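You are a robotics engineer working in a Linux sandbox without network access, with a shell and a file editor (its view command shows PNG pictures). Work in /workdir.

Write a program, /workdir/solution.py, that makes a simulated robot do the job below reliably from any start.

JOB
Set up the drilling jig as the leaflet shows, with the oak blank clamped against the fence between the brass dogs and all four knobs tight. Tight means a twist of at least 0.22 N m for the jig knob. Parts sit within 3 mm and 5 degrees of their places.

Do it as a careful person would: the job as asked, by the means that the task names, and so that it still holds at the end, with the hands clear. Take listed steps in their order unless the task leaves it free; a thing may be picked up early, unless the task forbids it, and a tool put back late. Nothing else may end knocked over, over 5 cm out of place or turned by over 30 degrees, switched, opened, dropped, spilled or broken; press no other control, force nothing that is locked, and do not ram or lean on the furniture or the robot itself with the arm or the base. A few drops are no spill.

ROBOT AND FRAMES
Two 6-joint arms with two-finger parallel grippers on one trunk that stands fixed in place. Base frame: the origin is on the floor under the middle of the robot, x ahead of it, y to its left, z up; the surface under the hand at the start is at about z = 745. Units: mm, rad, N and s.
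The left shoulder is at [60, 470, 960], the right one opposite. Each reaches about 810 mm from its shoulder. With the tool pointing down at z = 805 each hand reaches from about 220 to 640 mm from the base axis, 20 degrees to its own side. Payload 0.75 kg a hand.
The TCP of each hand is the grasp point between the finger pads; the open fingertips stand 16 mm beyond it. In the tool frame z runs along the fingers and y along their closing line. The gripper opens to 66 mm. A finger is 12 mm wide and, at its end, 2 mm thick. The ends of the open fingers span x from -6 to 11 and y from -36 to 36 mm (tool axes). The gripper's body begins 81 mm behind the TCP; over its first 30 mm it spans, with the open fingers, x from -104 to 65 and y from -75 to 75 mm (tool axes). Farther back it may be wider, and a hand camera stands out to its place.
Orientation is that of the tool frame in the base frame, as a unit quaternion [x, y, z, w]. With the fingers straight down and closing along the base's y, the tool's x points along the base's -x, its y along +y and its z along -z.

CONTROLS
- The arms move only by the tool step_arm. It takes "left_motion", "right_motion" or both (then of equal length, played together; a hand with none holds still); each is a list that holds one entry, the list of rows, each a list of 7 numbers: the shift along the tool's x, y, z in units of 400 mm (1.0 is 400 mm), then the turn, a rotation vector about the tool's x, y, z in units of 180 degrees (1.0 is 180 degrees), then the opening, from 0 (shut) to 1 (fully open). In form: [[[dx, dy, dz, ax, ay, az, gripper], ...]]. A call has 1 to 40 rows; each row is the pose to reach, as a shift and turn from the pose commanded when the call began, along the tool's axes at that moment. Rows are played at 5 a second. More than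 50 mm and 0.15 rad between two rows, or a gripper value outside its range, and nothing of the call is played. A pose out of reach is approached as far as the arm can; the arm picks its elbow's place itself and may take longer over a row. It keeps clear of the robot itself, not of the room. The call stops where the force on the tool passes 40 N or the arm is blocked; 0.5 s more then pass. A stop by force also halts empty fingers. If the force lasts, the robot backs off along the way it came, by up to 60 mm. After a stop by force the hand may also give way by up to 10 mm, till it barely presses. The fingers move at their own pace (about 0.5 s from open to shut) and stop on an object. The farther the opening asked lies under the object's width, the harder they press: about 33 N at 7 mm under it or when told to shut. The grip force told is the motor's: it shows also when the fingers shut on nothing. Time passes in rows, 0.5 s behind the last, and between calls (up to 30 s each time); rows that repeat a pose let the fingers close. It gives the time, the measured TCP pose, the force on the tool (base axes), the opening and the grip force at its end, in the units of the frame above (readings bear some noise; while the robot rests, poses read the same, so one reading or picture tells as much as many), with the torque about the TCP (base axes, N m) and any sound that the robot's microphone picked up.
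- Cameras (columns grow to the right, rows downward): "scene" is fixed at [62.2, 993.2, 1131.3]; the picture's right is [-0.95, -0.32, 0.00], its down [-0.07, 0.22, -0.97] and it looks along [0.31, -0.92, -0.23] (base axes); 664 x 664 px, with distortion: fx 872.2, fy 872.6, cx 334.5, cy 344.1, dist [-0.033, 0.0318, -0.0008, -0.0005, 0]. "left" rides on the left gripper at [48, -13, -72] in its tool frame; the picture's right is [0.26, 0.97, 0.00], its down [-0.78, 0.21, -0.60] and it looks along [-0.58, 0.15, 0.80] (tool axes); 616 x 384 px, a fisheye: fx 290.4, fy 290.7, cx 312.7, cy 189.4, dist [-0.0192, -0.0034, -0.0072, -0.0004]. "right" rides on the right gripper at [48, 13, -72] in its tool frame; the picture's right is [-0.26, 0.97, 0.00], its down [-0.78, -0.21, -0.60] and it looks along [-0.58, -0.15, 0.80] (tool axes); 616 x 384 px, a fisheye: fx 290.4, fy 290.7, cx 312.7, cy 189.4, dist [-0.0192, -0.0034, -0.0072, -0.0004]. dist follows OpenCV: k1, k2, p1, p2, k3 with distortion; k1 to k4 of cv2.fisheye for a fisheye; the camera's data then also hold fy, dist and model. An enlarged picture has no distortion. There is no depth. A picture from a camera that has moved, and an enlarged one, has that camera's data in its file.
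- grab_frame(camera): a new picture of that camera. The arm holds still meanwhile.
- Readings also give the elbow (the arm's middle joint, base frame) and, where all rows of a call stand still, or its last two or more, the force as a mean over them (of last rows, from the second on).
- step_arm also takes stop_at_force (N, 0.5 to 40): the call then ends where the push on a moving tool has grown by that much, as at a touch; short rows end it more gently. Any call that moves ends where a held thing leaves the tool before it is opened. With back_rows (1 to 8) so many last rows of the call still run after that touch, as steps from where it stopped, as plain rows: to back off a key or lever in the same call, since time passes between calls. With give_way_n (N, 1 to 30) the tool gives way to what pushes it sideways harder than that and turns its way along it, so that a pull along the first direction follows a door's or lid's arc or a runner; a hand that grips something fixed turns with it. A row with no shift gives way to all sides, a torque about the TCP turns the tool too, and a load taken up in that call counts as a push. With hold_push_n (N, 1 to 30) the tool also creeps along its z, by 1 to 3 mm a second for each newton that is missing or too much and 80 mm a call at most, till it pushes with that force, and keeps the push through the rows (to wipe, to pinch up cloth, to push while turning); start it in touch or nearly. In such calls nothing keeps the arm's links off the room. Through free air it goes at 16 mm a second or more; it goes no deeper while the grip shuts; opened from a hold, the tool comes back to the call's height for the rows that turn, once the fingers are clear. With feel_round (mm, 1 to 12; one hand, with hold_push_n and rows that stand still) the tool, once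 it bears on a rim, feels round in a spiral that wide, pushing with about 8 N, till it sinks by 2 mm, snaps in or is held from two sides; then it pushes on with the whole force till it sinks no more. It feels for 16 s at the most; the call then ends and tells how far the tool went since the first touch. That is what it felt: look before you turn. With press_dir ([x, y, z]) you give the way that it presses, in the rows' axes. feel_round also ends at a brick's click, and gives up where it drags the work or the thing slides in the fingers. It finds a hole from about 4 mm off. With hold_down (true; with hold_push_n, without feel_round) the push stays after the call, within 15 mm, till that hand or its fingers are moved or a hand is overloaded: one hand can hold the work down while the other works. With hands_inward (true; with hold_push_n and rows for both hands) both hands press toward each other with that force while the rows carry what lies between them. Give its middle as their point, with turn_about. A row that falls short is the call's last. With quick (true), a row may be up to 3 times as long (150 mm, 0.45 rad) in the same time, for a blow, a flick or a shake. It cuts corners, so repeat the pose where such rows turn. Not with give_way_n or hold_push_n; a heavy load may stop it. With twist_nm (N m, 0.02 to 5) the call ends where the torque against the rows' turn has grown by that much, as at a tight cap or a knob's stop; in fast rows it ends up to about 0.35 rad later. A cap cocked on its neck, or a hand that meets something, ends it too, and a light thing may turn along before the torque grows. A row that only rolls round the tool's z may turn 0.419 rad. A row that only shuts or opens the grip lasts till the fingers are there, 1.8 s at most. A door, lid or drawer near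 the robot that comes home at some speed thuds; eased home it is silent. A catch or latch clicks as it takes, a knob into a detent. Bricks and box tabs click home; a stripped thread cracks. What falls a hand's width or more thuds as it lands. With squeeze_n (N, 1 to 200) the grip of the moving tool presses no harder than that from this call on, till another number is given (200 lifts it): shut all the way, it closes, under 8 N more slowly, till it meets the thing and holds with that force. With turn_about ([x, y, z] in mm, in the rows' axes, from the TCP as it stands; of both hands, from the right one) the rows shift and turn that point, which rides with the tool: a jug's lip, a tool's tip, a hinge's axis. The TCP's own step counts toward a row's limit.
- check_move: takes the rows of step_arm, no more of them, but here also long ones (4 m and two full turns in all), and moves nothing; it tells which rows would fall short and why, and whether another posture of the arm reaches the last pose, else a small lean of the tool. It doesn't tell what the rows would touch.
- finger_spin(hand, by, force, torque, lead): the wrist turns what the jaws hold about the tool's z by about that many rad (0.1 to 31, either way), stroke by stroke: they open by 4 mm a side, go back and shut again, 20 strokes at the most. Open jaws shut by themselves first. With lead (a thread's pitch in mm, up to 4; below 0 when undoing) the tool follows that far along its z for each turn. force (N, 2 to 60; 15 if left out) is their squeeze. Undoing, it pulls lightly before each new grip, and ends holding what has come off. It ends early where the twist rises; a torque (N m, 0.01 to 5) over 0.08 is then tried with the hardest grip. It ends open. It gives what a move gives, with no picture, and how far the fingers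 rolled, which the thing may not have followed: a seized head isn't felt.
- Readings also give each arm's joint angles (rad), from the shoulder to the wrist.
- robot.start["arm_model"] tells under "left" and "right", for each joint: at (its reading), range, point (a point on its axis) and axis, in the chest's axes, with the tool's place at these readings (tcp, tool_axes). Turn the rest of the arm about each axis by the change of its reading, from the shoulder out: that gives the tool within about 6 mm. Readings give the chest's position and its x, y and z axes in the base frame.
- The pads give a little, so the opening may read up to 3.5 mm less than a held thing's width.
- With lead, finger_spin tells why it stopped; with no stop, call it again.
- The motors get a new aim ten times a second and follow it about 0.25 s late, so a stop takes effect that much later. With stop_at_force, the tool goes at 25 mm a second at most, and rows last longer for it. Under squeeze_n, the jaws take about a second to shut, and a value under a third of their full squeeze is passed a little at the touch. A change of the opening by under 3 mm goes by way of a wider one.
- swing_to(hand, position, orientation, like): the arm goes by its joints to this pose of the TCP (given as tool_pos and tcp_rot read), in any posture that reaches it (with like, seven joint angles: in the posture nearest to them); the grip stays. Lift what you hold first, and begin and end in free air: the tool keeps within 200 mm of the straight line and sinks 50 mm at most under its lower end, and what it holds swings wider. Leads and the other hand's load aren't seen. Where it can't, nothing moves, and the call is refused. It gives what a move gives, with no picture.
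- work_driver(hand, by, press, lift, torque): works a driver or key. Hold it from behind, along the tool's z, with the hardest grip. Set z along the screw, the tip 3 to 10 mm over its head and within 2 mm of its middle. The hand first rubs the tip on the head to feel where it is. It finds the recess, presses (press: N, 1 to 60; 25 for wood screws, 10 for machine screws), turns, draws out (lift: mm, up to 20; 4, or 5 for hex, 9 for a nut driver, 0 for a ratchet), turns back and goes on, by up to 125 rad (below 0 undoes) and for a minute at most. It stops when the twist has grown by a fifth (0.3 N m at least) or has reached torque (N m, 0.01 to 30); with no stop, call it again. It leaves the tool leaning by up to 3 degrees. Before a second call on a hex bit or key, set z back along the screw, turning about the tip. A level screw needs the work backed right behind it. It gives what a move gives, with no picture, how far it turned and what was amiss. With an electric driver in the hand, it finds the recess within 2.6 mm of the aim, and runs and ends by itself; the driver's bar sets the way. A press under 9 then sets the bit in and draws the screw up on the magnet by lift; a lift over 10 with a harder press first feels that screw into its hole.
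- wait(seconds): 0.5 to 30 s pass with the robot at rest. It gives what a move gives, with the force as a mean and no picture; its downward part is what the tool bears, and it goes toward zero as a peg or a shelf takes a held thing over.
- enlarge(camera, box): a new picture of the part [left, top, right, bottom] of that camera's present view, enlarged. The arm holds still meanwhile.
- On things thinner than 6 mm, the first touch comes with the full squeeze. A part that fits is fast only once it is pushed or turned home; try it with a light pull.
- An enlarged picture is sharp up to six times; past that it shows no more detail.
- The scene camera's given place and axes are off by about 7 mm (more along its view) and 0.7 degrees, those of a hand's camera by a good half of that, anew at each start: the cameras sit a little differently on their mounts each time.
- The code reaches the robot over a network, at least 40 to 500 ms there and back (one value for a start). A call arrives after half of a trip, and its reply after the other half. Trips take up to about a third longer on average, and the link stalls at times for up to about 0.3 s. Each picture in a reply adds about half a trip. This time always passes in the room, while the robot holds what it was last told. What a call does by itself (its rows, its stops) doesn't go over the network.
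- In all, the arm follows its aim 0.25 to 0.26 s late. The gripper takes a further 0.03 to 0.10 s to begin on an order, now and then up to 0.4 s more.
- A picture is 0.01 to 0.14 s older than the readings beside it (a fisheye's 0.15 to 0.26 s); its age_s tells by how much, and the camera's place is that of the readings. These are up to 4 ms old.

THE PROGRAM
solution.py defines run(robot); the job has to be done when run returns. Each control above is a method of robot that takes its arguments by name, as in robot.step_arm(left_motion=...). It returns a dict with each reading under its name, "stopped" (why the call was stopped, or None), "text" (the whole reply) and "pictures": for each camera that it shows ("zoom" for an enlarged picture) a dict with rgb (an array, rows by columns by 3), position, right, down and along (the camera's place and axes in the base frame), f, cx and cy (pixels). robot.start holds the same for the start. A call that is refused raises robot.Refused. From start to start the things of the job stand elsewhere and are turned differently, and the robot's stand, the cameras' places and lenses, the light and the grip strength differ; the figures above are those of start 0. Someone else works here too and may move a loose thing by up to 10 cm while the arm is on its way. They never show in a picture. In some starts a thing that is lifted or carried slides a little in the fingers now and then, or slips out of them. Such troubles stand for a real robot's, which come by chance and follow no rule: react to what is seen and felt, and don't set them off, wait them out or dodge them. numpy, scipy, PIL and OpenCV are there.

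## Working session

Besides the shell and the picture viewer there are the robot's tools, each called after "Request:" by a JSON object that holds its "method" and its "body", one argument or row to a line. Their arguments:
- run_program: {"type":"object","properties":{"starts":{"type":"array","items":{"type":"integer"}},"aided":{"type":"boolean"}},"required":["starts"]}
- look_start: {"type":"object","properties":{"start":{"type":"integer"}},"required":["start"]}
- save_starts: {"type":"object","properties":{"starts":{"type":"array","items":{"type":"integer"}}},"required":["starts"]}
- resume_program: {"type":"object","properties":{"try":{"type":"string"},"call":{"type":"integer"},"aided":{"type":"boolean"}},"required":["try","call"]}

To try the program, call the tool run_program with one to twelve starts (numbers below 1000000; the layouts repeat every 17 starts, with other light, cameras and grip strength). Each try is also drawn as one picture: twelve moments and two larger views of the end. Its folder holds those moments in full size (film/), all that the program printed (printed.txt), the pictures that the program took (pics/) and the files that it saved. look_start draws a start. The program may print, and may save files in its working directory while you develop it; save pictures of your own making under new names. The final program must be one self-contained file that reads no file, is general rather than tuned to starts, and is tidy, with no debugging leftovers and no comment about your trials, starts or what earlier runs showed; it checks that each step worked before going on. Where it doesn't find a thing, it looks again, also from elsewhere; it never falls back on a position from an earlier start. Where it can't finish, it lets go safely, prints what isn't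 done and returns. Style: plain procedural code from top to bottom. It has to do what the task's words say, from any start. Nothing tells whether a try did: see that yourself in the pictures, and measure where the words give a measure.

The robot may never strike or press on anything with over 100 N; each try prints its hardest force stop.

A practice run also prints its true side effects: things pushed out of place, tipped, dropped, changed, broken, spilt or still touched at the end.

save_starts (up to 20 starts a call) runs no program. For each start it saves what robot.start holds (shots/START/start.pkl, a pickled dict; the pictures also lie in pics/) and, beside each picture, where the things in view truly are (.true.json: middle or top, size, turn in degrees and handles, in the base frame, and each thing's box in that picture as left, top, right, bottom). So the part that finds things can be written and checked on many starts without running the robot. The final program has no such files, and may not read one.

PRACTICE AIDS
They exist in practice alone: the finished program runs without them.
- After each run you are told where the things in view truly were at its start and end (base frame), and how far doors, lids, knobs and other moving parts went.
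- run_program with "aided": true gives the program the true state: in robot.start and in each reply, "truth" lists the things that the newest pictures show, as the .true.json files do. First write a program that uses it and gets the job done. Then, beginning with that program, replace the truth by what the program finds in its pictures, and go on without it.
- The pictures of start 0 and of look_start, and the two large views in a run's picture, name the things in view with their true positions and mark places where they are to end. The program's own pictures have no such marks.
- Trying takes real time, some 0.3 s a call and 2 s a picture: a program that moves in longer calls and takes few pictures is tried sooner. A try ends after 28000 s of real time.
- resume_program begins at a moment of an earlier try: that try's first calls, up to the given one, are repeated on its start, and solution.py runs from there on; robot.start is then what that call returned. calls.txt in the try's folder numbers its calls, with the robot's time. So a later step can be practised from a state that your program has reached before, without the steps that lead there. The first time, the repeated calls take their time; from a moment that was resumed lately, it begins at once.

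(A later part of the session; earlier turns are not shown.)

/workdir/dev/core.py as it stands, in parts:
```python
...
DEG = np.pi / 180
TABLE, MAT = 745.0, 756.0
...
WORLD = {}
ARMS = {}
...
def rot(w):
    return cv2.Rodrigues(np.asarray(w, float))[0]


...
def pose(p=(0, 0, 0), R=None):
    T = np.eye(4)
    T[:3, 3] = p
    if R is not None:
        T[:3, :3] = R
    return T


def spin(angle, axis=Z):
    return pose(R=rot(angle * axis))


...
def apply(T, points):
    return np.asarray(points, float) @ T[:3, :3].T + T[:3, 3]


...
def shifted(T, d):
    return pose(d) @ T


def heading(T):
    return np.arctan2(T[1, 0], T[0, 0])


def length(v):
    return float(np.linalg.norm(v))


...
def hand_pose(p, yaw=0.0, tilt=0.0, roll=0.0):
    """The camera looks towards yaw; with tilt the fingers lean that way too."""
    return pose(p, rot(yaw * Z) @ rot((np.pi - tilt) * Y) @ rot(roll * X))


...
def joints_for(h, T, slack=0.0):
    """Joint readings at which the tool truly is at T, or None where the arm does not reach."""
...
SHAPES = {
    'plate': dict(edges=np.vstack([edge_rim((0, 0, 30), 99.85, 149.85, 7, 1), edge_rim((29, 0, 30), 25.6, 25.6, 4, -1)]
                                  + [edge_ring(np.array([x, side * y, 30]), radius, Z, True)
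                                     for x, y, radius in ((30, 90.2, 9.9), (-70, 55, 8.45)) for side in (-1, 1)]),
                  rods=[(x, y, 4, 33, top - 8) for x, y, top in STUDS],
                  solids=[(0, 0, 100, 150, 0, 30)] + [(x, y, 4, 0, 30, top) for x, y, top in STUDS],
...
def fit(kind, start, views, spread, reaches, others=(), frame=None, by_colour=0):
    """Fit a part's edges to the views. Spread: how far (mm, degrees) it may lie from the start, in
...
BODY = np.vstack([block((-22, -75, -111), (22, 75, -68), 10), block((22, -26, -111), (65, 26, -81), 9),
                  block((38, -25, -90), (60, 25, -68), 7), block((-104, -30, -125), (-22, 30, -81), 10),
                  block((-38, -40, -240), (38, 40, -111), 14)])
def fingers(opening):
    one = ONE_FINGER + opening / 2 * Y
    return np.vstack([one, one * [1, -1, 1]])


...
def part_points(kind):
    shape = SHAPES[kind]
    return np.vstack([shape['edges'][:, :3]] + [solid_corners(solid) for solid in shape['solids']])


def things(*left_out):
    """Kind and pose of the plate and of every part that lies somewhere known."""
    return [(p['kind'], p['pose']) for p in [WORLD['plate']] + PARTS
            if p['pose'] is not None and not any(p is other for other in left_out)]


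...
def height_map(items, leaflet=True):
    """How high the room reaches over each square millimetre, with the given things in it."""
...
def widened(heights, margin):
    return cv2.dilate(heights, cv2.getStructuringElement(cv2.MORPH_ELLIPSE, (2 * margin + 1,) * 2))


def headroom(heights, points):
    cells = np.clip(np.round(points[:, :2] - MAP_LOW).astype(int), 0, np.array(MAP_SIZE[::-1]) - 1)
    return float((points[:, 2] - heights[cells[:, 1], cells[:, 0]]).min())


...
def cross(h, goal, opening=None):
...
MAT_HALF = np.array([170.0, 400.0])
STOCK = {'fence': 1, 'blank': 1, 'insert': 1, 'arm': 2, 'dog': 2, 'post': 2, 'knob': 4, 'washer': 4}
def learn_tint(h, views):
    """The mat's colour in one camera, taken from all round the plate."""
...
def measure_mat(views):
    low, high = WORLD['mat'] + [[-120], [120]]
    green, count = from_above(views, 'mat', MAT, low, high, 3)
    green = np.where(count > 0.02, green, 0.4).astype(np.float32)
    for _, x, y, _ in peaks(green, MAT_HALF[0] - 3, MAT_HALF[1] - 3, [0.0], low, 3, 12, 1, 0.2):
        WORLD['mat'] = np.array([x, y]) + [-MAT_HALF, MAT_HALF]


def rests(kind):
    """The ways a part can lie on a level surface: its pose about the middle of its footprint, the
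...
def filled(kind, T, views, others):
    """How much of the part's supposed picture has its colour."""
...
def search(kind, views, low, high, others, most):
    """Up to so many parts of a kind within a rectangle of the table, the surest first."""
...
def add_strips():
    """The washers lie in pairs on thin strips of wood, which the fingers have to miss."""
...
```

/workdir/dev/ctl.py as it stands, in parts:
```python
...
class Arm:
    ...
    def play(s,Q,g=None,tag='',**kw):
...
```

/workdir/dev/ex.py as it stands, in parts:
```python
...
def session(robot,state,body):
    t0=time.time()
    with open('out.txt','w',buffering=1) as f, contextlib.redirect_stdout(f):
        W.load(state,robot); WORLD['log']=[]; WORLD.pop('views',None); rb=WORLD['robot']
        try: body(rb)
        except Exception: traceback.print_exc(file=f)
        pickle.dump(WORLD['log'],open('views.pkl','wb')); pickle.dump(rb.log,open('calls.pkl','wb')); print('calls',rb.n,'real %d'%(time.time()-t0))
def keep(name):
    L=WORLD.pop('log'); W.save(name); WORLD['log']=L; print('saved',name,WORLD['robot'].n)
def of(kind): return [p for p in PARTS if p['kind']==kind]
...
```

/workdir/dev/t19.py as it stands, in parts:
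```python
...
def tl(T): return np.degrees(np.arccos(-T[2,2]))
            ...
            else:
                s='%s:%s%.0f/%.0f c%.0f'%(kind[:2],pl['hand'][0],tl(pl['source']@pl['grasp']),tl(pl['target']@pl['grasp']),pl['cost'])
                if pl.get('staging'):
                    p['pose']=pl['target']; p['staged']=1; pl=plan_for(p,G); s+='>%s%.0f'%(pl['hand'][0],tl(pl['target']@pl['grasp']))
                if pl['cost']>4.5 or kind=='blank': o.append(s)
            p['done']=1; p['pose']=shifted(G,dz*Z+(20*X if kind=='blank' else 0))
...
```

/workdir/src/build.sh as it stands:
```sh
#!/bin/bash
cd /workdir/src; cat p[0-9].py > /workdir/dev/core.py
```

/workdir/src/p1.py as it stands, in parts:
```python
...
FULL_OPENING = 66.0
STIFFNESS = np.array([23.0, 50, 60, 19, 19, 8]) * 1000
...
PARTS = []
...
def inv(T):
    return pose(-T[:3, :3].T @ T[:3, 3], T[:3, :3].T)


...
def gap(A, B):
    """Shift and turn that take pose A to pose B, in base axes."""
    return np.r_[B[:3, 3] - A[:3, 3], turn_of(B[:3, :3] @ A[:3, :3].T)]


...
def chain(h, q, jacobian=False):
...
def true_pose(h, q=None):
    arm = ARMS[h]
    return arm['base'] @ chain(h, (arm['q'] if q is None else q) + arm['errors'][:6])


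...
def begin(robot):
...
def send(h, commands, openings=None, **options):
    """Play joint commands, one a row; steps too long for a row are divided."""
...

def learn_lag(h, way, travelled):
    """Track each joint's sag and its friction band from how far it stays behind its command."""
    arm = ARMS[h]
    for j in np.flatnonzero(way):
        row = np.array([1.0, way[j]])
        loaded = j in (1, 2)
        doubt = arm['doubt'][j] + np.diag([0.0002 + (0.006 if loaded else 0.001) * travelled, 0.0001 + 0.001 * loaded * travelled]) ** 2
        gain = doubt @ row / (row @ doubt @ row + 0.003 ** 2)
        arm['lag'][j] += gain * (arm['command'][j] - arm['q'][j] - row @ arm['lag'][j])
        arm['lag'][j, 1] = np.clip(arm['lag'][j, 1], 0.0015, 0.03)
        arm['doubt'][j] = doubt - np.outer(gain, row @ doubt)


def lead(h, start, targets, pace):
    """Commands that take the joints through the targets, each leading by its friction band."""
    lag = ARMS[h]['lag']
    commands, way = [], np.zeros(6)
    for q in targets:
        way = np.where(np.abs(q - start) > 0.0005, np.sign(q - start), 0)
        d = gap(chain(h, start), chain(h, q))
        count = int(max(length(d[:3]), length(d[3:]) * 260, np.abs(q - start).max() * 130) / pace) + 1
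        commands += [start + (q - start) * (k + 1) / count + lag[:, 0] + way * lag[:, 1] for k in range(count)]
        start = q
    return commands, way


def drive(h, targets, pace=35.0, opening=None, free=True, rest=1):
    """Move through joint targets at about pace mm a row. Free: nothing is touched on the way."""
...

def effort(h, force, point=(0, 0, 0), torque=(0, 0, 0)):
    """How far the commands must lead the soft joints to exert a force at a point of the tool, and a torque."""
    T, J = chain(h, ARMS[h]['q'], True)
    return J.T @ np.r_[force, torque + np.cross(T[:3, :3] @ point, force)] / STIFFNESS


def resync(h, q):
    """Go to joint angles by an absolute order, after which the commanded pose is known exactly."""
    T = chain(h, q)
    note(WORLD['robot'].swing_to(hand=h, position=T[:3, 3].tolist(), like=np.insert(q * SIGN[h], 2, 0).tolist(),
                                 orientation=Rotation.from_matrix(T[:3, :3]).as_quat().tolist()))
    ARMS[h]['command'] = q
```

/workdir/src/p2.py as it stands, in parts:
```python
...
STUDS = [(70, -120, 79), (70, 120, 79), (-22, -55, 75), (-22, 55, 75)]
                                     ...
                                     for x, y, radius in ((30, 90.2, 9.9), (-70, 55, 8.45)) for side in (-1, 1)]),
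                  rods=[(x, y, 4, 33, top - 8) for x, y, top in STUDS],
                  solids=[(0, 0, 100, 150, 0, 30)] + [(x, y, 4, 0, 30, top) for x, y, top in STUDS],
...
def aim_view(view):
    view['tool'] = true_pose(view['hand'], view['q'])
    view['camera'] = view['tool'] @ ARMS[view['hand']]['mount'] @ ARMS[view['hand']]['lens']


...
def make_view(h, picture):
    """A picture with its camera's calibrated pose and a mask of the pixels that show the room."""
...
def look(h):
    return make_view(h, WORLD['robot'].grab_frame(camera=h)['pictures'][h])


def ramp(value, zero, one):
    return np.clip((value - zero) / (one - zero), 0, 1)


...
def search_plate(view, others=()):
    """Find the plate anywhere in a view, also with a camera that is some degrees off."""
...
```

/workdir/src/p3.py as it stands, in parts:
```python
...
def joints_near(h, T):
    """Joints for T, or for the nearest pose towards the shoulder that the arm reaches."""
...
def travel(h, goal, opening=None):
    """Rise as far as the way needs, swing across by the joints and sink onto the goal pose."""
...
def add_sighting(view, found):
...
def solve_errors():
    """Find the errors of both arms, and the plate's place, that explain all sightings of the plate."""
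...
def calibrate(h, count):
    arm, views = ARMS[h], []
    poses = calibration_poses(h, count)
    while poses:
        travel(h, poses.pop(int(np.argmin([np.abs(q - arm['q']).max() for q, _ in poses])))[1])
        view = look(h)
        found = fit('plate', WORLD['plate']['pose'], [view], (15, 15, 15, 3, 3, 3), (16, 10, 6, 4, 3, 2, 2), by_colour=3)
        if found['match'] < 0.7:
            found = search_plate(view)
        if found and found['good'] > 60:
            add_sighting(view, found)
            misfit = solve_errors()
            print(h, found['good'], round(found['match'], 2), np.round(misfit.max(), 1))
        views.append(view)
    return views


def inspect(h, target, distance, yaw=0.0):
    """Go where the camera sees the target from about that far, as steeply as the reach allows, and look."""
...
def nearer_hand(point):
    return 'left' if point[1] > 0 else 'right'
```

View /workdir/v/a.png

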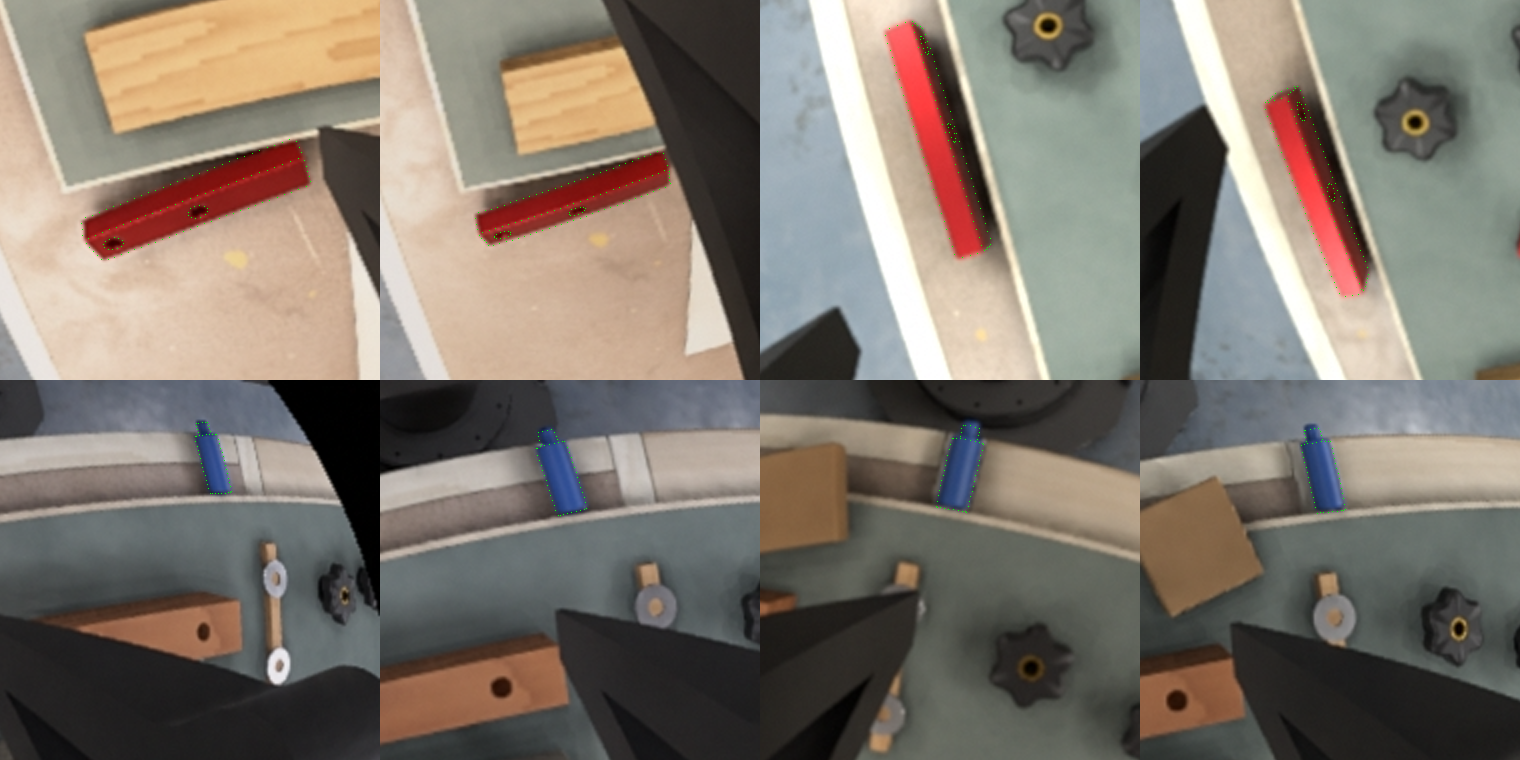

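```bash
cd /workdir/src; cat > p5.py <<'E'


# ---------------------------------------------------------------- choosing grasps

# width between the pads; weight (N); heights of the fingertips and of the pads' contact in the
# part's frame; places along the part
HOLDS = {
    'insert': dict(width=50, weight=0.3, depths=[(10, 14)], along=[0]),
    'fence': dict(width=28, weight=1.7, depths=[(12, 24), (20, 28)], along=[0, 15, 30]),
    'blank': dict(width=50, weight=1.0, depths=[(7, 12.5)], along=[0, 15, 30]),
    'arm': dict(width=24, weight=1.0, depths=[(2.5, 8), (6.5, 10.5)], along=[-12, -30, 10, 30]),
    'dog': dict(width=19, weight=0.9, depths=[(23, 31)], along=[0]),
    'post': dict(width=16, weight=0.2, depths=[(21, 28)], along=[0]),
    'washer': dict(width=24, weight=0.0, depths=[(-3, 1)], along=[0]),
    'knob': dict(width=36, weight=0.3, depths=[(9, 17)], along=[0]),
}
TILTS = (0, 8, 15, 22, 30, 37, 45, -10, -20, -30, -45)
MARGINS = {10: 0.0, 6: 0.5, 3: 1.5, 1: 3.5}
EASY = 4.4


def grasp_at(along, yaw, tilt, tip, contact):
    """The tool's pose in a part's frame, with the lowest corner of the fingertips at the height tip."""
    corner = 5.2 * abs(np.sin(tilt))
    back = max((contact - tip - corner) / np.cos(tilt), 1.5)
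    height = tip + corner + back * np.cos(tilt)
    return hand_pose([along, 0, height], yaw, tilt) @ pose([-2.6, 0, back - 16])


def grasps(kind):
    """Ways to hold a part: a cost, the tool's pose in the part's frame, the width between the
    pads and whether the hold is exact enough to put the part in."""
    hold, period, options = HOLDS[kind], SHAPES[kind]['period'], []
    _, _, half_x, half_y, _, top = SHAPES[kind]['solids'][-1]
    for k, (tip, contact) in enumerate(hold['depths']):
        for n, along in enumerate(hold['along']):
            for yaw in (0, np.pi) if period > 4 else (0,):
                for tilt in TILTS:
                    G = grasp_at(along if kind == 'arm' else -along * np.sign(tilt), yaw, tilt * DEG, tip, contact)
                    body = apply(G, BODY)
                    over = (np.abs(body[:, 0]) < half_x + 8) & (np.abs(body[:, 1]) < (half_y or half_x) + 8)
                    if (tilt or not along or kind == 'arm') and not np.any(over & (body[:, 2] < top + 7)):
                        cost = 0.8 * k + (0.4 if kind == 'arm' else 1.0) * n + (abs(tilt) / 18) ** 1.5 + (tilt < 0) * 0.3
                        options.append(dict(cost=cost, pose=G, width=hold['width'], exact=True))
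    if kind in ('dog', 'post'):
        options += [dict(cost=2.0, pose=hand_pose([0, 0, 22], 0, tilt * DEG) @ pose([-2.6, 0, -11]), width=hold['width'], exact=False)
                    for tilt in (-110, -90, -70, 70, 90, 110)]
    if kind in ('arm', 'blank', 'insert', 'fence'):
        for roll in np.array([-90, -35, -15, 15, 35, 90]) * DEG:
            for along, yaw, tilt in [(a, y, t) for a in (0, -30, 30)[:1 + 2 * (kind == 'arm')] for y in (0, np.pi) for t in (0, 0.35, -0.35)]:
                depth = 3 - half_y / 2 if abs(roll) > 1 else 3 + abs(roll) * 3
                G = pose([along, 0, top / 2], rot(roll * X)) @ hand_pose([0, 0, 0], yaw, tilt) @ pose([-2.6, 0, depth - 16])
                options.append(dict(cost=3.0 + abs(along) / 30 + abs(tilt), pose=G, exact=False,
                                    width=2 * half_y * np.cos(roll) + top * abs(np.sin(roll))))
    return options


GRASPS = {kind: grasps(kind) for kind in HOLDS}


def variants(kind, T):
    """The poses that look the same as T."""
    period = SHAPES[kind]['period']
    if not period:
        level = np.cross(T[:3, 2], Z)
        if length(level) > 0.3:
            T = T @ spin(np.arctan2(-level @ T[:3, 0], level @ T[:3, 1]))
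        period = np.pi / 12
    return [T @ spin(k * period) for k in range(round(2 * np.pi / period))]


def clearance_maps(items):
    heights = height_map(items)
    return {margin: widened(heights, margin) for margin in MARGINS}


def crowding(maps, T, opening):
    """A cost for how near the hand at T comes to its surroundings; infinite where it does not fit."""
    room = headroom(maps[6], apply(T, BODY))
    if room < 4:
        return np.inf
    tips = apply(T, fingers(opening))
    for margin, cost in MARGINS.items():
        if headroom(maps[margin], tips) > 0.5:
            return cost + max(0, 14 - room) / 8
    return np.inf


def strain(h, T):
    """A cost for the arm's posture at T; infinite where it does not reach with some play."""
    q = joints_for(h, T, 0.03) if T[2, 2] < -0.55 and abs(T[2, 1]) < 0.68 else None
    if q is None or joints_for(h, shifted(T, 45 * Z)) is None:
        return np.inf
    return 3 * max(0, 0.85 - q[2]) + 4 * abs(T[2, 1]) + 0.15 * abs(q[5]) + 2 * max(0, abs(q[5]) - 2.7) + 0.3 * abs(q[3])


def holds_at(kind, T, maps, keys=None, fitness=strain):
    """For each hand and grasp that works on a part at T, the cost and the look-alike pose to use."""
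    options, alike = {}, variants(kind, T)
    for h, k in keys or [(h, k) for h in ARMS for k in range(len(GRASPS[kind]))]:
        grasp, best = GRASPS[kind][k], np.inf
        for cost, V in sorted(((fitness(h, V @ grasp['pose']), V) for V in alike), key=lambda option: option[0]):
            if cost >= best:
                break
            cost += crowding(maps, V @ grasp['pose'], grasp['width'] + 4)
            if cost < best:
                best, options[h, k] = cost, (cost, V)
    return options


def carry_plan(part, sources, targets):
    """The cheapest grasp that works at both ends of a carry."""
    plans = [dict(cost=GRASPS[part['kind']][k]['cost'] + cost + targets[h, k][0] + 1.5 * part.get('failed', []).count((h, k)),
                  part=part, hand=h, key=(h, k), grasp=GRASPS[part['kind']][k], source=source, target=targets[h, k][1])
             for (h, k), (cost, source) in sources.items() if (h, k) in targets]
    return min(plans, key=lambda plan: plan['cost'], default=dict(cost=np.inf))


def free_spots(kind, rest, maps, count):
    """Places on the mat or the plate with room for a part that rests so, spread evenly."""
    low, high = WORLD['mat']
    footing = apply(rest, part_points(kind))[::3] * [1, 1, 0]
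    period = np.pi * 2 if rest[2, 2] < 0.5 else min(SHAPES[kind]['period'], np.pi) * bool(SHAPES[kind]['solids'][0][3])
    places = [[x, y, MAT] for x in np.arange(low[0] + 25, high[0] - 24, 15) for y in np.arange(low[1] + 25, high[1] - 24, 15)]
    if kind == 'insert':
        places += list(apply(WORLD['plate']['pose'], [[-68, 0, 30], [-62, -112, 30], [-62, 112, 30]]))
    spots = []
    for place in places:
        for yaw in np.arange(0, period + 0.01, np.pi / 6):
            T = pose(place, rot(yaw * Z))
            points = apply(T, footing)
            if headroom(maps[10], points) > -1 and np.all(points[:, :2] > low + 4) and np.all(points[:, :2] < high - 4):
                spots.append(T)
    chosen, apart = [], np.full(len(spots), np.inf)
    turns = 2 * np.pi / (period or 1)
    marks = np.array([[*T[:3, 3] * [1, 1, 9], 70 * np.cos(turns * heading(T)), 70 * np.sin(turns * heading(T))] for T in spots])
    for _ in range(min(count, len(spots))):
        chosen.append(int(apart.argmax()))
        apart = np.minimum(apart, np.linalg.norm(marks - marks[chosen[-1]], axis=1))
    return [spots[k] for k in chosen]


def leaning(kind, roll):
    """A bar's pose on one long edge, from which it falls flat when let go."""
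    half_y = SHAPES[kind]['solids'][0][3]
    return pose([0, np.sign(roll) * half_y * (np.cos(roll) - 1), half_y * abs(np.sin(roll))], rot(roll * X))


def staging_plan(part, sources, targets, maps):
    """Set a part down where it can be taken anew: by the other hand, or the right way up."""
    kind, plans = part['kind'], []
    rolls = (0,) if any(GRASPS[kind][k]['exact'] for _, k in sources) or not SHAPES[kind]['solids'][0][3] else (0, 25, -25, 50, -50)
    for spot in free_spots(kind, pose(), maps, 60):
        onward = carry_plan(dict(kind=kind), holds_at(kind, spot, maps, list(targets)), targets)['cost']
        for roll in rolls if onward < np.inf else ():
            first = carry_plan(part, sources, holds_at(kind, spot @ leaning(kind, roll * DEG), maps, list(sources)))
            plans.append(dict(first, cost=0.6 * first['cost'] + onward + 2, lands=spot))
    if kind in ('dog', 'post') and abs(part['pose'][2, 2]) < 0.5 and all(plan['cost'] > 14 for plan in plans):
        rest = rests(kind)[1][0]
        for spot in free_spots(kind, rest, maps, 60):
            there = holds_at(kind, spot @ rest, maps)
            onward = carry_plan(dict(kind=kind), there, holds_at(kind, spot, maps, list(there)))['cost'] if there else np.inf
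            first = carry_plan(part, sources, there)
            plans.append(dict(first, cost=0.6 * first['cost'] + onward + 6, lands=spot @ rest))
    return min(plans, key=lambda plan: plan['cost'], default=dict(cost=np.inf))


def plan_for(part, goal, fitness=strain):
    """Carry a part to its goal with one grasp if that is easy, or else by way of another place."""
    kind, maps = part['kind'], clearance_maps(things(part))
    exact = [(h, k) for h in ARMS for k, grasp in enumerate(GRASPS[kind]) if grasp['exact']]
    sources, targets = holds_at(kind, part['pose'], maps), holds_at(kind, goal, maps, exact, fitness)
    best = carry_plan(part, sources, targets)
    if best['cost'] > EASY and kind != 'washer' and sources and targets:
        staged = staging_plan(part, sources, targets, maps)
        if staged['cost'] + 2 * part.get('staged', 0) < best['cost']:
            return staged
    return best
E
./build.sh; cd ../dev; python - <<'E'
s=open('t19.py').read()
a=s.index("                s='%s:%s"); b=s.index("                if pl['cost']>4.5")
s=s[:a]+"""                d=lambda pl:'%s%.0f/%.0f'%(pl['hand'][0],tl(pl['source']@pl['grasp']['pose']),tl(pl['target']@pl['grasp']['pose']))
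                s='%s:%s c%.0f'%(kind[:2],d(pl),pl['cost'])
                while 'lands' in pl and p.get('staged',0)<3:
                    p['pose']=pl['lands']; p['staged']=p.get('staged',0)+1; pl=plan_for(p,G); s+='>'+(d(pl) if 'hand' in pl else 'FAIL')
"""+s[b:].replace("pl['cost']>4.5 or kind=='blank'","pl['cost']>4.5 or '>' in s")
open('t19.py','w').write(s)
E
python t19.py
```

```text
0 9s do:l15/15 c4>r15/15 do:l8/8 c4>r15/15 po:l0/0 c2>r0/0 ar:r8/8 c5
3 9s do:l22/22 c4>r15/15 do:l8/8 c4>r15/15 po:l20/20 c12>r45/45
4 6s in:l8/8 c5>r22/22 fe:r37/37 c8 do:l15/15 c4>r10/10 ar:r7/10 c7>r0/0
6 7s in:l22/22 c4>r8/8 do:l30/30 c5>r15/15 do:l22/22 c4>r22/22 po:l0/0 c2>r0/0 kn:l0/0 c2>r0/0
7 7s do:l22/22 c4>r15/15 do:l8/8 c4>r15/15 ar:r0/40 c6>r0/0
8 6s do:l37/37 c5>r15/15 do:l22/22 c4>r15/15 po:l30/30 c4>r0/0
10 5s in:l22/22 c4>r8/8 do:l30/30 c5>r10/10 do:l22/22 c4>r22/22 blank:none washer:none kn:l0/0 c2>r0/0 knob:none
11 4s po:r45/45 c5>r0/0
12 6s do:l22/22 c4>r15/15 do:l8/8 c3>r10/10
14 5s in:r30/30 c4>r0/0 do:l45/45 c6>r15/15 do:l30/30 c5>r15/15
15 8s wa:r37/37 c5 do:l23/22 c4>r15/15 do:l8/8 c5>r22/22 po:l0/0 c12>l45/45>r0/0
16 4s fe:r30/30 c6 do:l15/15 c4>r15/15
```

```bash
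cd /workdir/src; python - <<'E'
s=open('p1.py').read()
a=s.index('def effort('); b=s.index('def resync(')
s=s[:a]+s[b:]
s=s.replace('''def learn_lag(h, way, travelled):''','''def effort(h, q, force, point=(0, 0, 0), torque=(0, 0, 0)):
    """How far the commands must lead the soft joints to exert a force at a point of the tool, and a torque."""
    T, J = chain(h, q, True)
    return J.T @ np.r_[force, torque + np.cross(T[:3, :3] @ point, force)] / STIFFNESS


def sag(h, q):
    """The lead that just holds the arm and its load at q."""
    part = ARMS[h]['held']
    load = effort(h, q, HOLDS[part['kind']]['weight'] * Z, part['grip'][:3, 3]) if part else 0
    return ARMS[h]['lag'][:, 0] + load


def learn_lag(h, way, travelled):''')
s=s.replace('''    arm = ARMS[h]
    for j in np.flatnonzero(way):''','''    arm = ARMS[h]
    surprise = arm['command'] - arm['q'] - sag(h, arm['q']) - way * arm['lag'][:, 1]
    for j in np.flatnonzero(way):''')
s=s.replace("gain * (arm['command'][j] - arm['q'][j] - row @ arm['lag'][j])","gain * surprise[j]")
s=s.replace('''    lag = ARMS[h]['lag']
    commands, way''','''    commands, way''')
s=s.replace("commands += [start + (q - start) * (k + 1) / count + lag[:, 0] + way * lag[:, 1] for k in range(count)]","ahead = sag(h, q) + way * ARMS[h]['lag'][:, 1]\n        commands += [start + (q - start) * (k + 1) / count + ahead for k in range(count)]")
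open('p1.py','w').write(s)
s=open('p2.py').read()
s=s.replace("rods=[(x, y, 4, 33, top - 8) for x, y, top in STUDS]","rods=[(x, y, 4, 33, top - 2) for x, y, top in STUDS]")
open('p2.py','w').write(s)
s=open('p3.py').read()
s=s.replace("            print(h, found['good'], round(found['match'], 2), np.round(misfit.max(), 1))\n","")
open('p3.py','w').write(s)
E
cat > p6.py <<'E'


# ---------------------------------------------------------------- handling

def line_to(h, T):
    """Joint targets along the straight line to a pose near by."""
    start = true_pose(h)
    d = gap(start, T)
    count = int(length(d[:3]) / 15 + length(d[3:]) / 0.15) + 1
    poses = [pose(start[:3, 3] + d[:3] * s, rot(d[3:] * s) @ start[:3, :3]) for s in np.arange(1, count + 1) / count]
    return [q for q in (joints_near(h, P) for P in poses) if q is not None] or [ARMS[h]['q']]


def move_to(h, T, pace, **options):
    return not drive(h, line_to(h, T), pace, **options)['stopped']


def settle(h, T, point, within, tries):
    """Bring a point of the tool over its place. The wrist, which sticks least, does the last of it."""
    for _ in range(tries):
        now = true_pose(h)
        miss = apply(T, point) - apply(now, point)
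        if abs(miss[2]) > 1.8 or length(miss[:2]) > 2.5 or length(gap(now, T)[3:]) > 0.025:
            move_to(h, T, 2.0)
        elif length(miss[:2]) > within:
            tool, J = chain(h, ARMS[h]['q'], True)
            slope = np.vstack([J[:3, 3:] + np.cross(J[3:, 3:].T, tool[:3, :3] @ point).T, J[3:, 3:]])
            weight = np.array([1, 1, 0, 15, 15, 60])
            step = np.linalg.lstsq(slope * weight[:, None], np.r_[miss, gap(now, T)[3:]] * weight, rcond=None)[0]
            drive(h, [ARMS[h]['q'] + np.r_[0, 0, 0, step]], 1.0)
        else:
            break
    return apply(T, point) - apply(true_pose(h), point)


def bear(h, T, force, point, pace=2.0, wiggle=0.0):
    """Move to T and then lean on with a force at a point of the tool, if asked with a sideways wiggle (N)."""
    targets = line_to(h, T)
    commands = lead(h, ARMS[h]['q'], targets, pace)[0]
    forces = [force * share for share in (0.35, 0.7, 1, 1)]
    if wiggle:
        forces += [force + wiggle * (rot(k * np.pi / 2 * Z) @ X) for k in range(8)] + [force]
    return send(h, commands + [commands[-1] + effort(h, targets[-1], f, point) for f in forces])


def set_fingers(h, opening, rows=4, **options):
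    arm = ARMS[h]
    send(h, [arm['q'] + sag(h, arm['q'])] * rows, float(np.clip(opening, 0, FULL_OPENING)), **options)
    return arm['width']


def holding(h):
    arm = ARMS[h]
    return -5 < arm['width'] - arm['held']['width'] < 3.5


def held_pose(h):
    return true_pose(h) @ ARMS[h]['held']['grip']


def widest_opening(part, T, width):
    """Share the free room round the part between the inside and the outside of the fingers."""
    heights = height_map(things(part))
    for extra in (14, 11, 8, 6):
        if headroom(widened(heights, extra // 2 - 1), apply(T, fingers(width + extra))) > 0.5:
            return min(width + extra, FULL_OPENING)
    return width + 4


def pick(plan):
    """Look at the part once more from close by, grasp it and lift it clear."""
    part, h, G, width = plan['part'], plan['hand'], plan['grasp']['pose'], plan['grasp']['width']
    kind, arm = part['kind'], ARMS[h]
    if not travel(h, shifted(plan['source'] @ G, 48 * Z), FULL_OPENING):
        return False
    view = look(h)
    spread = (4, 4, 1, 1, 1, 4 if SHAPES[kind]['period'] or abs(part['pose'][2, 2]) < 0.5 else 0.01)
    found = fit(kind, plan['source'], [view], spread, (10, 7, 4, 3, 2, 2), things(part), by_colour=2)
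    WORLD['log'].append(('pick', view, kind, found))
    print('pick', kind, h, 'tilt %.0f' % np.degrees(np.arccos(-(plan['source'] @ G)[2, 2])), gap(plan['source'], found['pose'])[:3], 'match %.2f seen %.2f fill %.2f' % (found['match'], found['seen'], filled(kind, found['pose'], [view], things(part))))
    if found['match'] < 0.45 or filled(kind, found['pose'], [view], things(part)) < 0.3:
        part['lost'] = True
        return False
    part['pose'] = found['pose']
    T = part['pose'] @ G
    move_to(h, shifted(T, 22 * Z), 13.0, opening=widest_opening(part, T, width))
    move_to(h, shifted(T, 4 * Z), 6.0)
    move_to(h, T, 2.0)
    miss = settle(h, T, 10 * Z, 1.0, 3)
    set_fingers(h, 0, 5)
    part.update(grip=inv(true_pose(h)) @ part['pose'], width=width, last=part['pose'], pose=None)
    part['grip'][1, 3] -= apply(part['grip'], apply(G, 12 * Z))[1]
    arm['held'] = part
    print('  miss', miss, 'width', arm['width'])
    move_to(h, shifted(true_pose(h), 30 * Z), 10.0, free=False)
    return holding(h)


def let_go(h, spare=4.0):
    """Open the fingers a little and draw them out."""
    part = ARMS[h]['held']
    part['pose'] = held_pose(h)
    ARMS[h]['held'] = None
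    set_fingers(h, part['width'] + spare)
    T = true_pose(h)
    back = Z - T[:3, 2]
    move_to(h, shifted(T, back / length(back) * 22), 7.0, free=False)
    move_to(h, shifted(T, back / length(back) * 22 + 26 * Z), 13.0, opening=FULL_OPENING)


def measure_grip(h, view):
    """Correct where the held part sits in the fingers from a picture of it."""
    part = ARMS[h]['held']
    kind, start = part['kind'], view['tool'] @ part['grip']
    found = fit(kind, start, [view], (2, 0.7, 1.5, 1.5, 3, 1.5), (8, 6, 4, 3, 2, 2), frame=view['tool'])
    WORLD['log'].append(('grip', view, kind, found))
    grip = inv(view['tool']) @ found['pose']
    print('  grip', gap(part['grip'], grip) * [1, 1, 1, 57, 57, 57], 'match %.2f seen %.2f' % (found['match'], found['seen']), np.sqrt(np.diag(found['covariance'])) * [1, 1, 1, 57, 57, 57])
    part['grip'] = grip
    return found


def move_plate(T):
    """Note the plate's new place, and with it that of all that is on it."""
    plate = WORLD['plate']
    plate['pose'] = pose([*T[:2, 3], MAT], rot(heading(T) * Z))
    for part in PARTS:
        if part.get('home') is not None:
            part['pose'] = plate['pose'] @ part['home']


def measure_plate(view):
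    """The plate's pose as this view shows it."""
    plate = WORLD['plate']
    others = things(plate) + [(arm['held']['kind'], held_pose(h)) for h, arm in ARMS.items() if arm['held']]
    found = fit('plate', plate['pose'], [view], (3, 3, 1.0, 0.2, 0.2, 1), (8, 5, 3, 2, 2), others)
    WORLD['log'].append(('plate', view, 'plate', found))
    print('  plate', gap(plate['pose'], found['pose']) * [1, 1, 1, 57, 57, 57], 'match %.2f good %d' % (found['match'], found['good']), np.sqrt(np.diag(found['covariance']))[:3])
    move_plate(found['pose'])
    return found['pose']


def set_down(plan):
    """Stand the held part on a free spot."""
    h, part = plan['hand'], plan['part']
    travel(h, shifted(plan['target'] @ inv(part['grip']), 25 * Z))
    measure_grip(h, look(h))
    T = plan['target'] @ inv(part['grip'])
    move_to(h, shifted(T, 5 * Z), 6.0)
    bear(h, shifted(T, -1 * Z), -1.0 * Z, part['grip'][:3, 3])
    print('  set down', gap(plan['target'], held_pose(h)) * [1, 1, 1, 57, 57, 57])
    let_go(h, 8.0)
    part['pose'] = pose([*part['pose'][:2, 3], plan['lands'][2, 3]], plan['lands'][:3, :3])
    part['staged'] = part.get('staged', 0) + 1


# ---------------------------------------------------------------- putting parts in

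# free: where the part is let go, from its home; stages: how far above that it meets an edge,
# the points of the part that have to match there, and their play
FITS = {
    'insert': dict(free=(0, 0, 9), stages=[(9, [(-25, -25), (25, 25)], 1.0)]),
    'fence': dict(free=(0, 0, 0), stages=[(49, [(-120, 0), (120, 0)], 1.7)]),
    'blank': dict(free=(-20, 0, 8), stages=[(12, [(0, 0)], 1.6)]),
    'arm': dict(free=(0, 0, 0), stages=[(27, [(0, 0)], 1.8), (9, [(0, 0), (-48, 0)], 1.8)]),
    'dog': dict(free=(0, 0, 0), stages=[(20, [(0, 0)], 1.1)]),
    'post': dict(free=(0, 0, 0), stages=[(18, [(0, 0)], 0.9)]),
    'washer': dict(free=(0, 0, 4.5), stages=[(8.5, [(0, 0)], 1.3)]),
    'knob': dict(free=(0, 0, 11), stages=[(0, [(0, 0)], 1.2)]),
}


def guesses(marks, spread):
    """Where the true seat may lie: shifts and turns from the measured one, and the shifts of the marks."""
    random = np.random.default_rng(2)
    errors = random.standard_t(4, (600, 3)) * spread
    errors[0] = 0
    return errors, errors[:, None, :2] + errors[:, None, 2:] * marks[None, :, 1::-1] * [-1, 1]


def find_way_in(h, seat_of, level, marks, play, captive):
    """Dab the part lightly onto the likeliest spot until it sinks in. Returns the pose it went in by."""
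    part = ARMS[h]['held']
    marks = np.c_[marks, np.zeros(len(marks))]
    far = np.abs(marks).max()
    errors, shifts = guesses(marks, [0.2, 0.2, 0.025] if captive else [0.8, 0.8, 0.005 * bool(far)])
    apart = np.linalg.norm(shifts[:, None] - shifts[None], axis=3).max(2)
    chance, drift, seat = np.ones(len(errors)), np.zeros(3), seat_of(False)
    for attempt in range(14):
        if attempt:
            move_to(h, shifted(seat @ inv(part['grip']), (level + 8) * Z), 5.0, free=False)
        if attempt % 3 == 2:
            seat = seat_of(True)
            chance = 0.5 * chance + 0.5 * chance.mean()
        if not holding(h):
            return None
        error = errors[(ramp(apart, play + 0.7, play - 0.7) @ chance).argmax()] if attempt else errors[0]
        aim = seat @ pose([*error[:2], 0], rot(error[2] * Z))
        T, foot = shifted(aim @ inv(part['grip']), level * Z - drift), part['grip'][:3, 3]
        move_to(h, shifted(T, 3 * Z), 2.0)
        settle(h, shifted(T, 3 * Z), foot, 0.4 * play, 3)
        before = gap(aim, held_pose(h))
        bear(h, shifted(T, -2 * Z), -2.0 * Z, foot)
        landed = apply(inv(seat) @ held_pose(h), marks)
        print('  tap', attempt, 'aim', error * [1, 1, 57], 'hover', (before - level * np.r_[Z, 0, 0, 0]) * [1, 1, 1, 57, 57, 57], 'landed', (gap(aim, held_pose(h)) - level * np.r_[Z, 0, 0, 0]) * [1, 1, 1, 57, 57, 57])
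        if landed[:, 2].max() < level - 4.0:
            return aim
        chance *= 1 - 0.85 * ramp(np.linalg.norm(shifts - (landed - marks)[:, :2], axis=2).max(1), play + 0.3, play - 0.3)
        drift[:2] += 0.5 * (gap(aim, held_pose(h))[:2] - before[:2] - drift[:2])
    return None


def sink(h, aim, level):
    """Lower the part, which has found its way in, to a height over its seat; says how far it stays above that."""
    part = ARMS[h]['held']
    for force, wiggle in ((1.5, 0), (2.5, 1.0), (4.0, 1.5)) if level == 0 else ((0.0, 0), (0.8, 1.0)):
        now = held_pose(h)
        T = pose([*(now[:2, 3] + aim[:2, 3]) / 2, aim[2, 3] + level], aim[:3, :3]) @ inv(part['grip'])
        bear(h, T, -force * Z, part['grip'][:3, 3], 4.0, wiggle)
        left = held_pose(h)[2, 3] - aim[2, 3] - level
        print('  sink', (gap(aim, held_pose(h)) - level * np.r_[Z, 0, 0, 0]) * [1, 1, 1, 57, 57, 57])
        if left < 3:
            break
    return left


def seat_finder(plan):
    """A function that gives the pose at which the part is to be let go, if asked from a new picture."""
    h, relative, seats = plan['hand'], inv(WORLD['plate']['pose']) @ plan['target'], []

    def seat_of(anew):
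        if anew:
            view = look(h)
            measure_grip(h, view)
            seats.append(measure_plate(view) @ relative)
        return seats[-1]
    return seat_of


def put_in(plan):
    h, part = plan['hand'], plan['part']
    stages, seat_of = FITS[part['kind']]['stages'], seat_finder(plan)
    travel(h, shifted(plan['target'] @ inv(part['grip']), (stages[0][0] + 22) * Z))
    if not holding(h):
        return False
    move_to(h, shifted(seat_of(True) @ inv(part['grip']), (stages[0][0] + 9) * Z), 6.0)
    for k, (level, marks, play) in enumerate(stages):
        aim = find_way_in(h, seat_of, level, marks, play, k > 0)
        if aim is None:
            return False
        sink(h, aim, stages[k + 1][0] + 7 if k + 1 < len(stages) else 0)
    let_go(h)
    return True


def check_home(h, part, home):
    """Look at a part that was put in; returns how far it lies from its home, in the plate's axes."""
    view = look(h)
    kind = part['kind']
    plate = measure_plate(view)
    start = min(variants(kind, plate @ home), key=lambda V: length(gap(V, part['pose'])[3:]))
    fits = [fit(kind, shifted(start, rise * Z), [view], (0.7, 0.7, 3, 2, 2, 2), (8, 5, 3, 2, 2), things(part), plate) for rise in (0, 5, 10)]
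    found = max(fits, key=lambda f: f['match'])
    WORLD['log'].append(('home', view, kind, found))
    d = gap(inv(plate) @ start, inv(plate) @ found['pose'])
    print('  home', d * [1, 1, 1, 57, 57, 57], 'match %.2f seen %.2f' % (found['match'], found['seen']))
    return d
E
cat > p8.py <<'E'


# ---------------------------------------------------------------- the job

def survey_views():
    centre = WORLD['plate']['pose'][:2, 3]
    views = []
    for offset in ((70, 300), (-70, 300), (-200, 300), (-200, 70), (-200, -100), (-190, -340), (-50, -380), (90, -340)):
        target = np.r_[centre + offset, MAT]
        views.append(inspect(nearer_hand(target), target, 290))
    return [view for view in views if view]


def get_bearings(robot):
    """Find the plate, calibrate both arms on it and find the loose parts."""
    begin(robot)
    views = [make_view(h, robot.start['pictures'][h]) for h in ARMS]
    found = search_plate(views[1])
    WORLD['plate'] = dict(kind='plate', pose=found['pose'])
    add_sighting(views[1], found)
    solve_errors()
    WORLD['mat'] = WORLD['plate']['pose'][:2, 3] + [-50, 0] + np.array([-MAT_HALF, MAT_HALF])
    for h, arm in ARMS.items():
        resync(h, arm['command'])
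    views = calibrate('right', 9) + calibrate('left', 8)
    around = survey_views()
    for view in views + around:
        aim_view(view)
    for h in ARMS:
        learn_tint(h, [view for view in views + around if view['hand'] == h])
    measure_mat(around)
    low, high = WORLD['mat'] + [[-90], [90]]
    for kind, count in STOCK.items():
        PARTS.extend(dict(kind=kind, pose=found['pose']) for found in search(kind, around, low, high, things(), count))
    add_strips()
    WORLD['views'] = views + around
E
./build.sh; grep -n "def run" -A32 ../runs/012_start0/solution.py | head -50
```

```text
6:def run(robot):
7-  t0=time.time()
8-  with open('out.txt','w',buffering=1) as f, contextlib.redirect_stdout(f):
9-    rb=W.Proxy(robot); begin(rb)
10-    make_view('left',robot.start['pictures']['left']); v=make_view('right',robot.start['pictures']['right']); found=search_plate(v)
11-    WORLD['plate']=dict(kind='plate',pose=found['pose']); add_sighting(v,found); solve_errors()
12-    c=WORLD['plate']['pose'][:2,3]; WORLD['mat']=np.array([c+[-220,-400],c+[110,400]])
13-    for h in ('left','right'): resync(h,ARMS[h]['q'].copy())
14-    views=calibrate('right',9)+calibrate('left',8)
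15-    c=WORLD['plate']['pose'][:2,3]; WORLD['mat']=np.array([c+[-220,-400],c+[110,400]])
16-    for dx,dy in ((70,300),(-70,300),(-200,300),(-200,70),(-200,-100),(-190,-340),(-50,-380),(90,-340)):
17-        p=np.r_[c+[dx,dy],MAT]; v=inspect(nearer_hand(p),p,290); print(p,v is not None)
18-        if v: views.append(v)
19-    for v in views: aim_view(v)
20-    WORLD['views']=views; W.save('survey')
21-  print(WORLD['plate']['pose'][:2,3],'%.1f %.1f %d'%(heading(WORLD['plate']['pose'])/DEG,solve_errors().max(),time.time()-t0))
```

```bash
cd /workdir; cat >> dev/ex.py <<'E'
def do(kind,home,yaw=0):
    home=pose(home,rot(yaw*DEG*Z)); P=WORLD['plate']['pose']; t0=WORLD['robot'].n
    for attempt in range(4):
        goal=WORLD['plate']['pose']@shifted(home,FITS[kind]['free'])
        plans=[plan_for(p,goal) for p in sorted([p for p in of(kind) if p.get('home') is None and not p.get('lost') and p['pose'] is not None],key=lambda p:length(p['pose'][:3,3]-goal[:3,3]))[:2]]
        plan=min(plans,key=lambda p:p['cost'],default=dict(cost=np.inf))
        print('==',kind,home[:3,3],'cost %.1f'%plan['cost'],'lands' in plan,'call',WORLD['robot'].n)
        if plan['cost']==np.inf: return None
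        h,part=plan['hand'],plan['part']
        if not pick(plan):
            print('PICK FAILED'); ARMS[h]['held']=None; continue
        if 'lands' in plan: set_down(plan); continue
        if kind=='knob': return plan
        if not put_in(plan):
            print('PUT FAILED'); let_go(h); return None
        part['home']=min(variants(kind,home),key=lambda V:length(gap(WORLD['plate']['pose']@V,part['pose'])[3:]))
        if kind=='blank': part['home']=shifted(part['home'],[-20,0,0])
        check_home(h,part,part['home']); return plan
E
cat > solution.py <<'E'
import sys; sys.path.insert(0,'/workdir/dev')
from ex import *
def body(rb):
    do('insert',(29,0,12)); do('fence',(70,0,30),90); do('washer',(70,-120,66)); do('washer',(70,120,66)); keep('washers')
def run(robot): session(robot,'/workdir/dev/det0.pkl',body)
E
```

```text
(no output)
```

Request:
{"method": "resume_program", "body": {
  "try": "012_start0",
  "call": 55
}}

```text
start 0: the program ran to its end; ended at 265 s after 96 calls; force stops 0; side effects: none; picture: runs/015_start0/film.png
truly, at the start (base frame, mm): drilling jig plate middle [470.0, -170.0, 796.0], turned -90.0 degrees; square insert middle [450.0, 50.0, 765.0], turned -90.0 degrees; cherry fence middle [320.0, -170.0, 774.0], turned -90.0 degrees; oak blank middle [535.0, -450.0, 765.0], turned -90.0 degrees; brass dog middle [535.0, 40.0, 776.0], turned -90.0 degrees; blue heel post middle [388.0, 193.0, 778.0], turned 73.0 degrees; red clamp arm middle [410.0, -458.0, 763.0], turned 90.0 degrees; brass dog middle [535.0, 100.0, 776.0], turned -90.0 degrees; blue heel post middle [528.0, 165.0, 778.0], turned 71.0 degrees; red clamp arm middle [367.0, -590.0, 752.0], turned -90.0 degrees; wide washer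 middle [358.0, 40.0, 765.0], turned -90.0 degrees; wide washer middle [358.0, -380.0, 765.0], turned -90.0 degrees; wide washer middle [302.0, 40.0, 765.0], turned -90.0 degrees; wide washer middle [302.0, -380.0, 765.0], turned -90.0 degrees; jig knob middle [315.0, 110.0, 767.0], turned -90.0 degrees; jig knob middle [315.0, -450.0, 767.0], turned -90.0 degrees
truly, at the end (base frame, mm): drilling jig plate middle [470.0, -170.0, 796.0], turned -90.0 degrees; square insert middle [498.0, -170.0, 777.0], turned -90.0 degrees; cherry fence middle [540.0, -170.0, 804.0], turned -90.0 degrees; oak blank middle [535.0, -450.0, 765.0], turned -90.0 degrees; brass dog middle [535.0, 40.0, 776.0], turned -90.0 degrees; blue heel post middle [388.0, 193.0, 778.0], turned 73.0 degrees; red clamp arm middle [410.0, -458.0, 763.0], turned 90.0 degrees; brass dog middle [535.0, 100.0, 776.0], turned -90.0 degrees; blue heel post middle [528.0, 165.0, 778.0], turned 71.0 degrees; red clamp arm middle [367.0, -590.0, 752.0], turned -90.0 degrees; wide washer middle [540.0, -50.0, 823.0], turned -68.0 degrees; wide washer middle [302.0, 40.0, 765.0], turned -90.0 degrees; wide washer middle [302.0, -380.0, 765.0], turned -90.0 degrees; jig knob middle [315.0, 110.0, 767.0], turned -90.0 degrees; jig knob middle [315.0, -450.0, 767.0], turned -90.0 degrees; jig knob middle [330.0, 192.0, 767.0], turned -173.0 degrees
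```

```bash
cd /workdir; cat runs/015_start0/out.txt
```

```text
== insert [29.  0. 12.] cost 3.1 False call 55
pick insert right tilt 22 [-0.4  1.3 -0.9] match 0.84 seen 1.00 fill 1.00
  miss [-0.1 -0.3  1.4] width 48.8
  grip [-0.7 -0.7 -0.6  0.4 -0.3  0. ] match 0.78 seen 0.84 [0.3 0.1 0.3 0.2 0.1 0.2]
  plate [-0.3 -0.1 -0.1  0.1 -0.   0. ] match 0.91 good 122 [0.1 0.1 0.1]
  tap 0 aim [0. 0. 0.] hover [-1.1 -1.2  4.  -0.1 -0.1 -0. ] landed [ 0.2  0.6 -1.7  0.3 -0.3 -0.2]
  tap 1 aim [-0.5  0.2  0. ] hover [ 0.5  0.8  5.2  0.5 -0.6  0.1] landed [ 0.6  1.3 -6.5  0.2 -0.3 -0.3]
  sink [ 0.8  1.6  2.3  0.2 -0.1  0.1]
  plate [ 0.5 -0.1  0.1  0.1 -0.  -0. ] match 0.93 good 143 [0.1 0.1 0.1]
  home [-0.5  0.8 -0.5  1.4  0.6  0.6] match 1.00 seen 0.71
== fence [70.  0. 30.] cost 0.3 False call 83
pick fence right tilt 0 [-0.1  0.7 -0.5] match 0.99 seen 0.66 fill 1.00
  miss [ 0.2 -0.6  0.6] width 27.5
  grip [ 0.2 -0.3 -0.8 -0.3  0.1  0. ] match 0.99 seen 0.59 [1.  0.5 0.3 0.8 0.2 0. ]
  plate [-0.3 -0.   0.3  0.  -0.1  0.1] match 0.99 good 122 [0.1 0.2 0.3]
  tap 0 aim [0. 0. 0.] hover [-0.9  0.5  1.2  0.2  0.3 -0. ] landed [ -0.5  -0.8 -16.1  -0.6   0.8  -0.1]
  sink [ 1.3  0.7  0.1  0.2 -0.1  0.1]
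  plate [-0.2  0.2  0.2  0.1  0.  -0.1] match 0.99 good 138 [0.  0.1 0.1]
  home [-0.1  0.1  0.5 -0.2 -0.3  0.1] match 0.96 seen 0.60
== washer [  70. -120.   66.] cost 1.1 False call 103
pick washer right tilt 0 [ 0.1  0.4 -0.7] match 0.98 seen 1.00 fill 1.00
  miss [-0.9 -0.1  1.2] width 22.3
  grip [-0.8 -0.8 -0.4  1.1  1.8 -0. ] match 0.81 seen 0.48 [0.6 0.2 1.  1.2 1.4 1.5]
  plate [ 0.3 -0.4  0.2  0.   0.   0.1] match 0.99 good 101 [0.1 0.1 0.2]
  tap 0 aim [0. 0. 0.] hover [ 0.9 -0.1  0.3 -0.1  0.1  0.1] landed [ 0.2  0.2 -3.1  0.3 -0.1 -0.1]
  tap 1 aim [-0.7 -0.   0. ] hover [ 0.5  0.1  2.1  0.1  0.  -0.1] landed [ 0.1 -0.1 -7.9  0.   0.2 -0.1]
  sink [ 0.2 -0.2  0.3  0.2 -0.3 -0.1]
  plate [0.  0.  0.3 0.1 0.1 0. ] match 0.97 good 118 [0.1 0.1 0.2]
  home [ 0.7  0.4 -0.1 -0.8  1.2  0. ] match 0.93 seen 0.79
== washer [ 70. 120.  66.] cost 2.7 False call 126
pick washer right tilt 22 [ 0.4 -0.2 -0.7] match 0.86 seen 1.00 fill 0.94
  miss [-0.   0.5 -0.2] width 20.9
  grip [-1.   0.4 -0.1  0.7  2.  -0.3] match 0.49 seen 0.71 [1.  0.3 0.8 1.3 0.9 1.5]
  plate [-0.1  0.5 -0.1 -0.   0.  -0.1] match 1.00 good 16 [1.6 0.7 0.9]
  tap 0 aim [0. 0. 0.] hover [ 0.1 -0.2  2.2 -0.  -0.1  0.1] landed [-0.7 -0.5 -1.1  0.3 -0.  -0.1]
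  tap 1 aim [ 0.6 -0.1  0. ] hover [ 1.   1.2  3.8 -0.  -0.   0.1] landed [ 0.1  0.6 -7.9  0.2 -0.1  0.1]
  sink [ 0.5  0.8 -0.2  0.1 -0.   0.1]
  plate [-0.  -0.1 -0.  -0.   0.  -0. ] match 1.00 good 9 [1.8 0.8 1. ]
  home [ 0.2 -0.2 -0.6  0.   0.4 -0. ] match 0.88 seen 0.75
saved washers 151
calls 151 real 171
```

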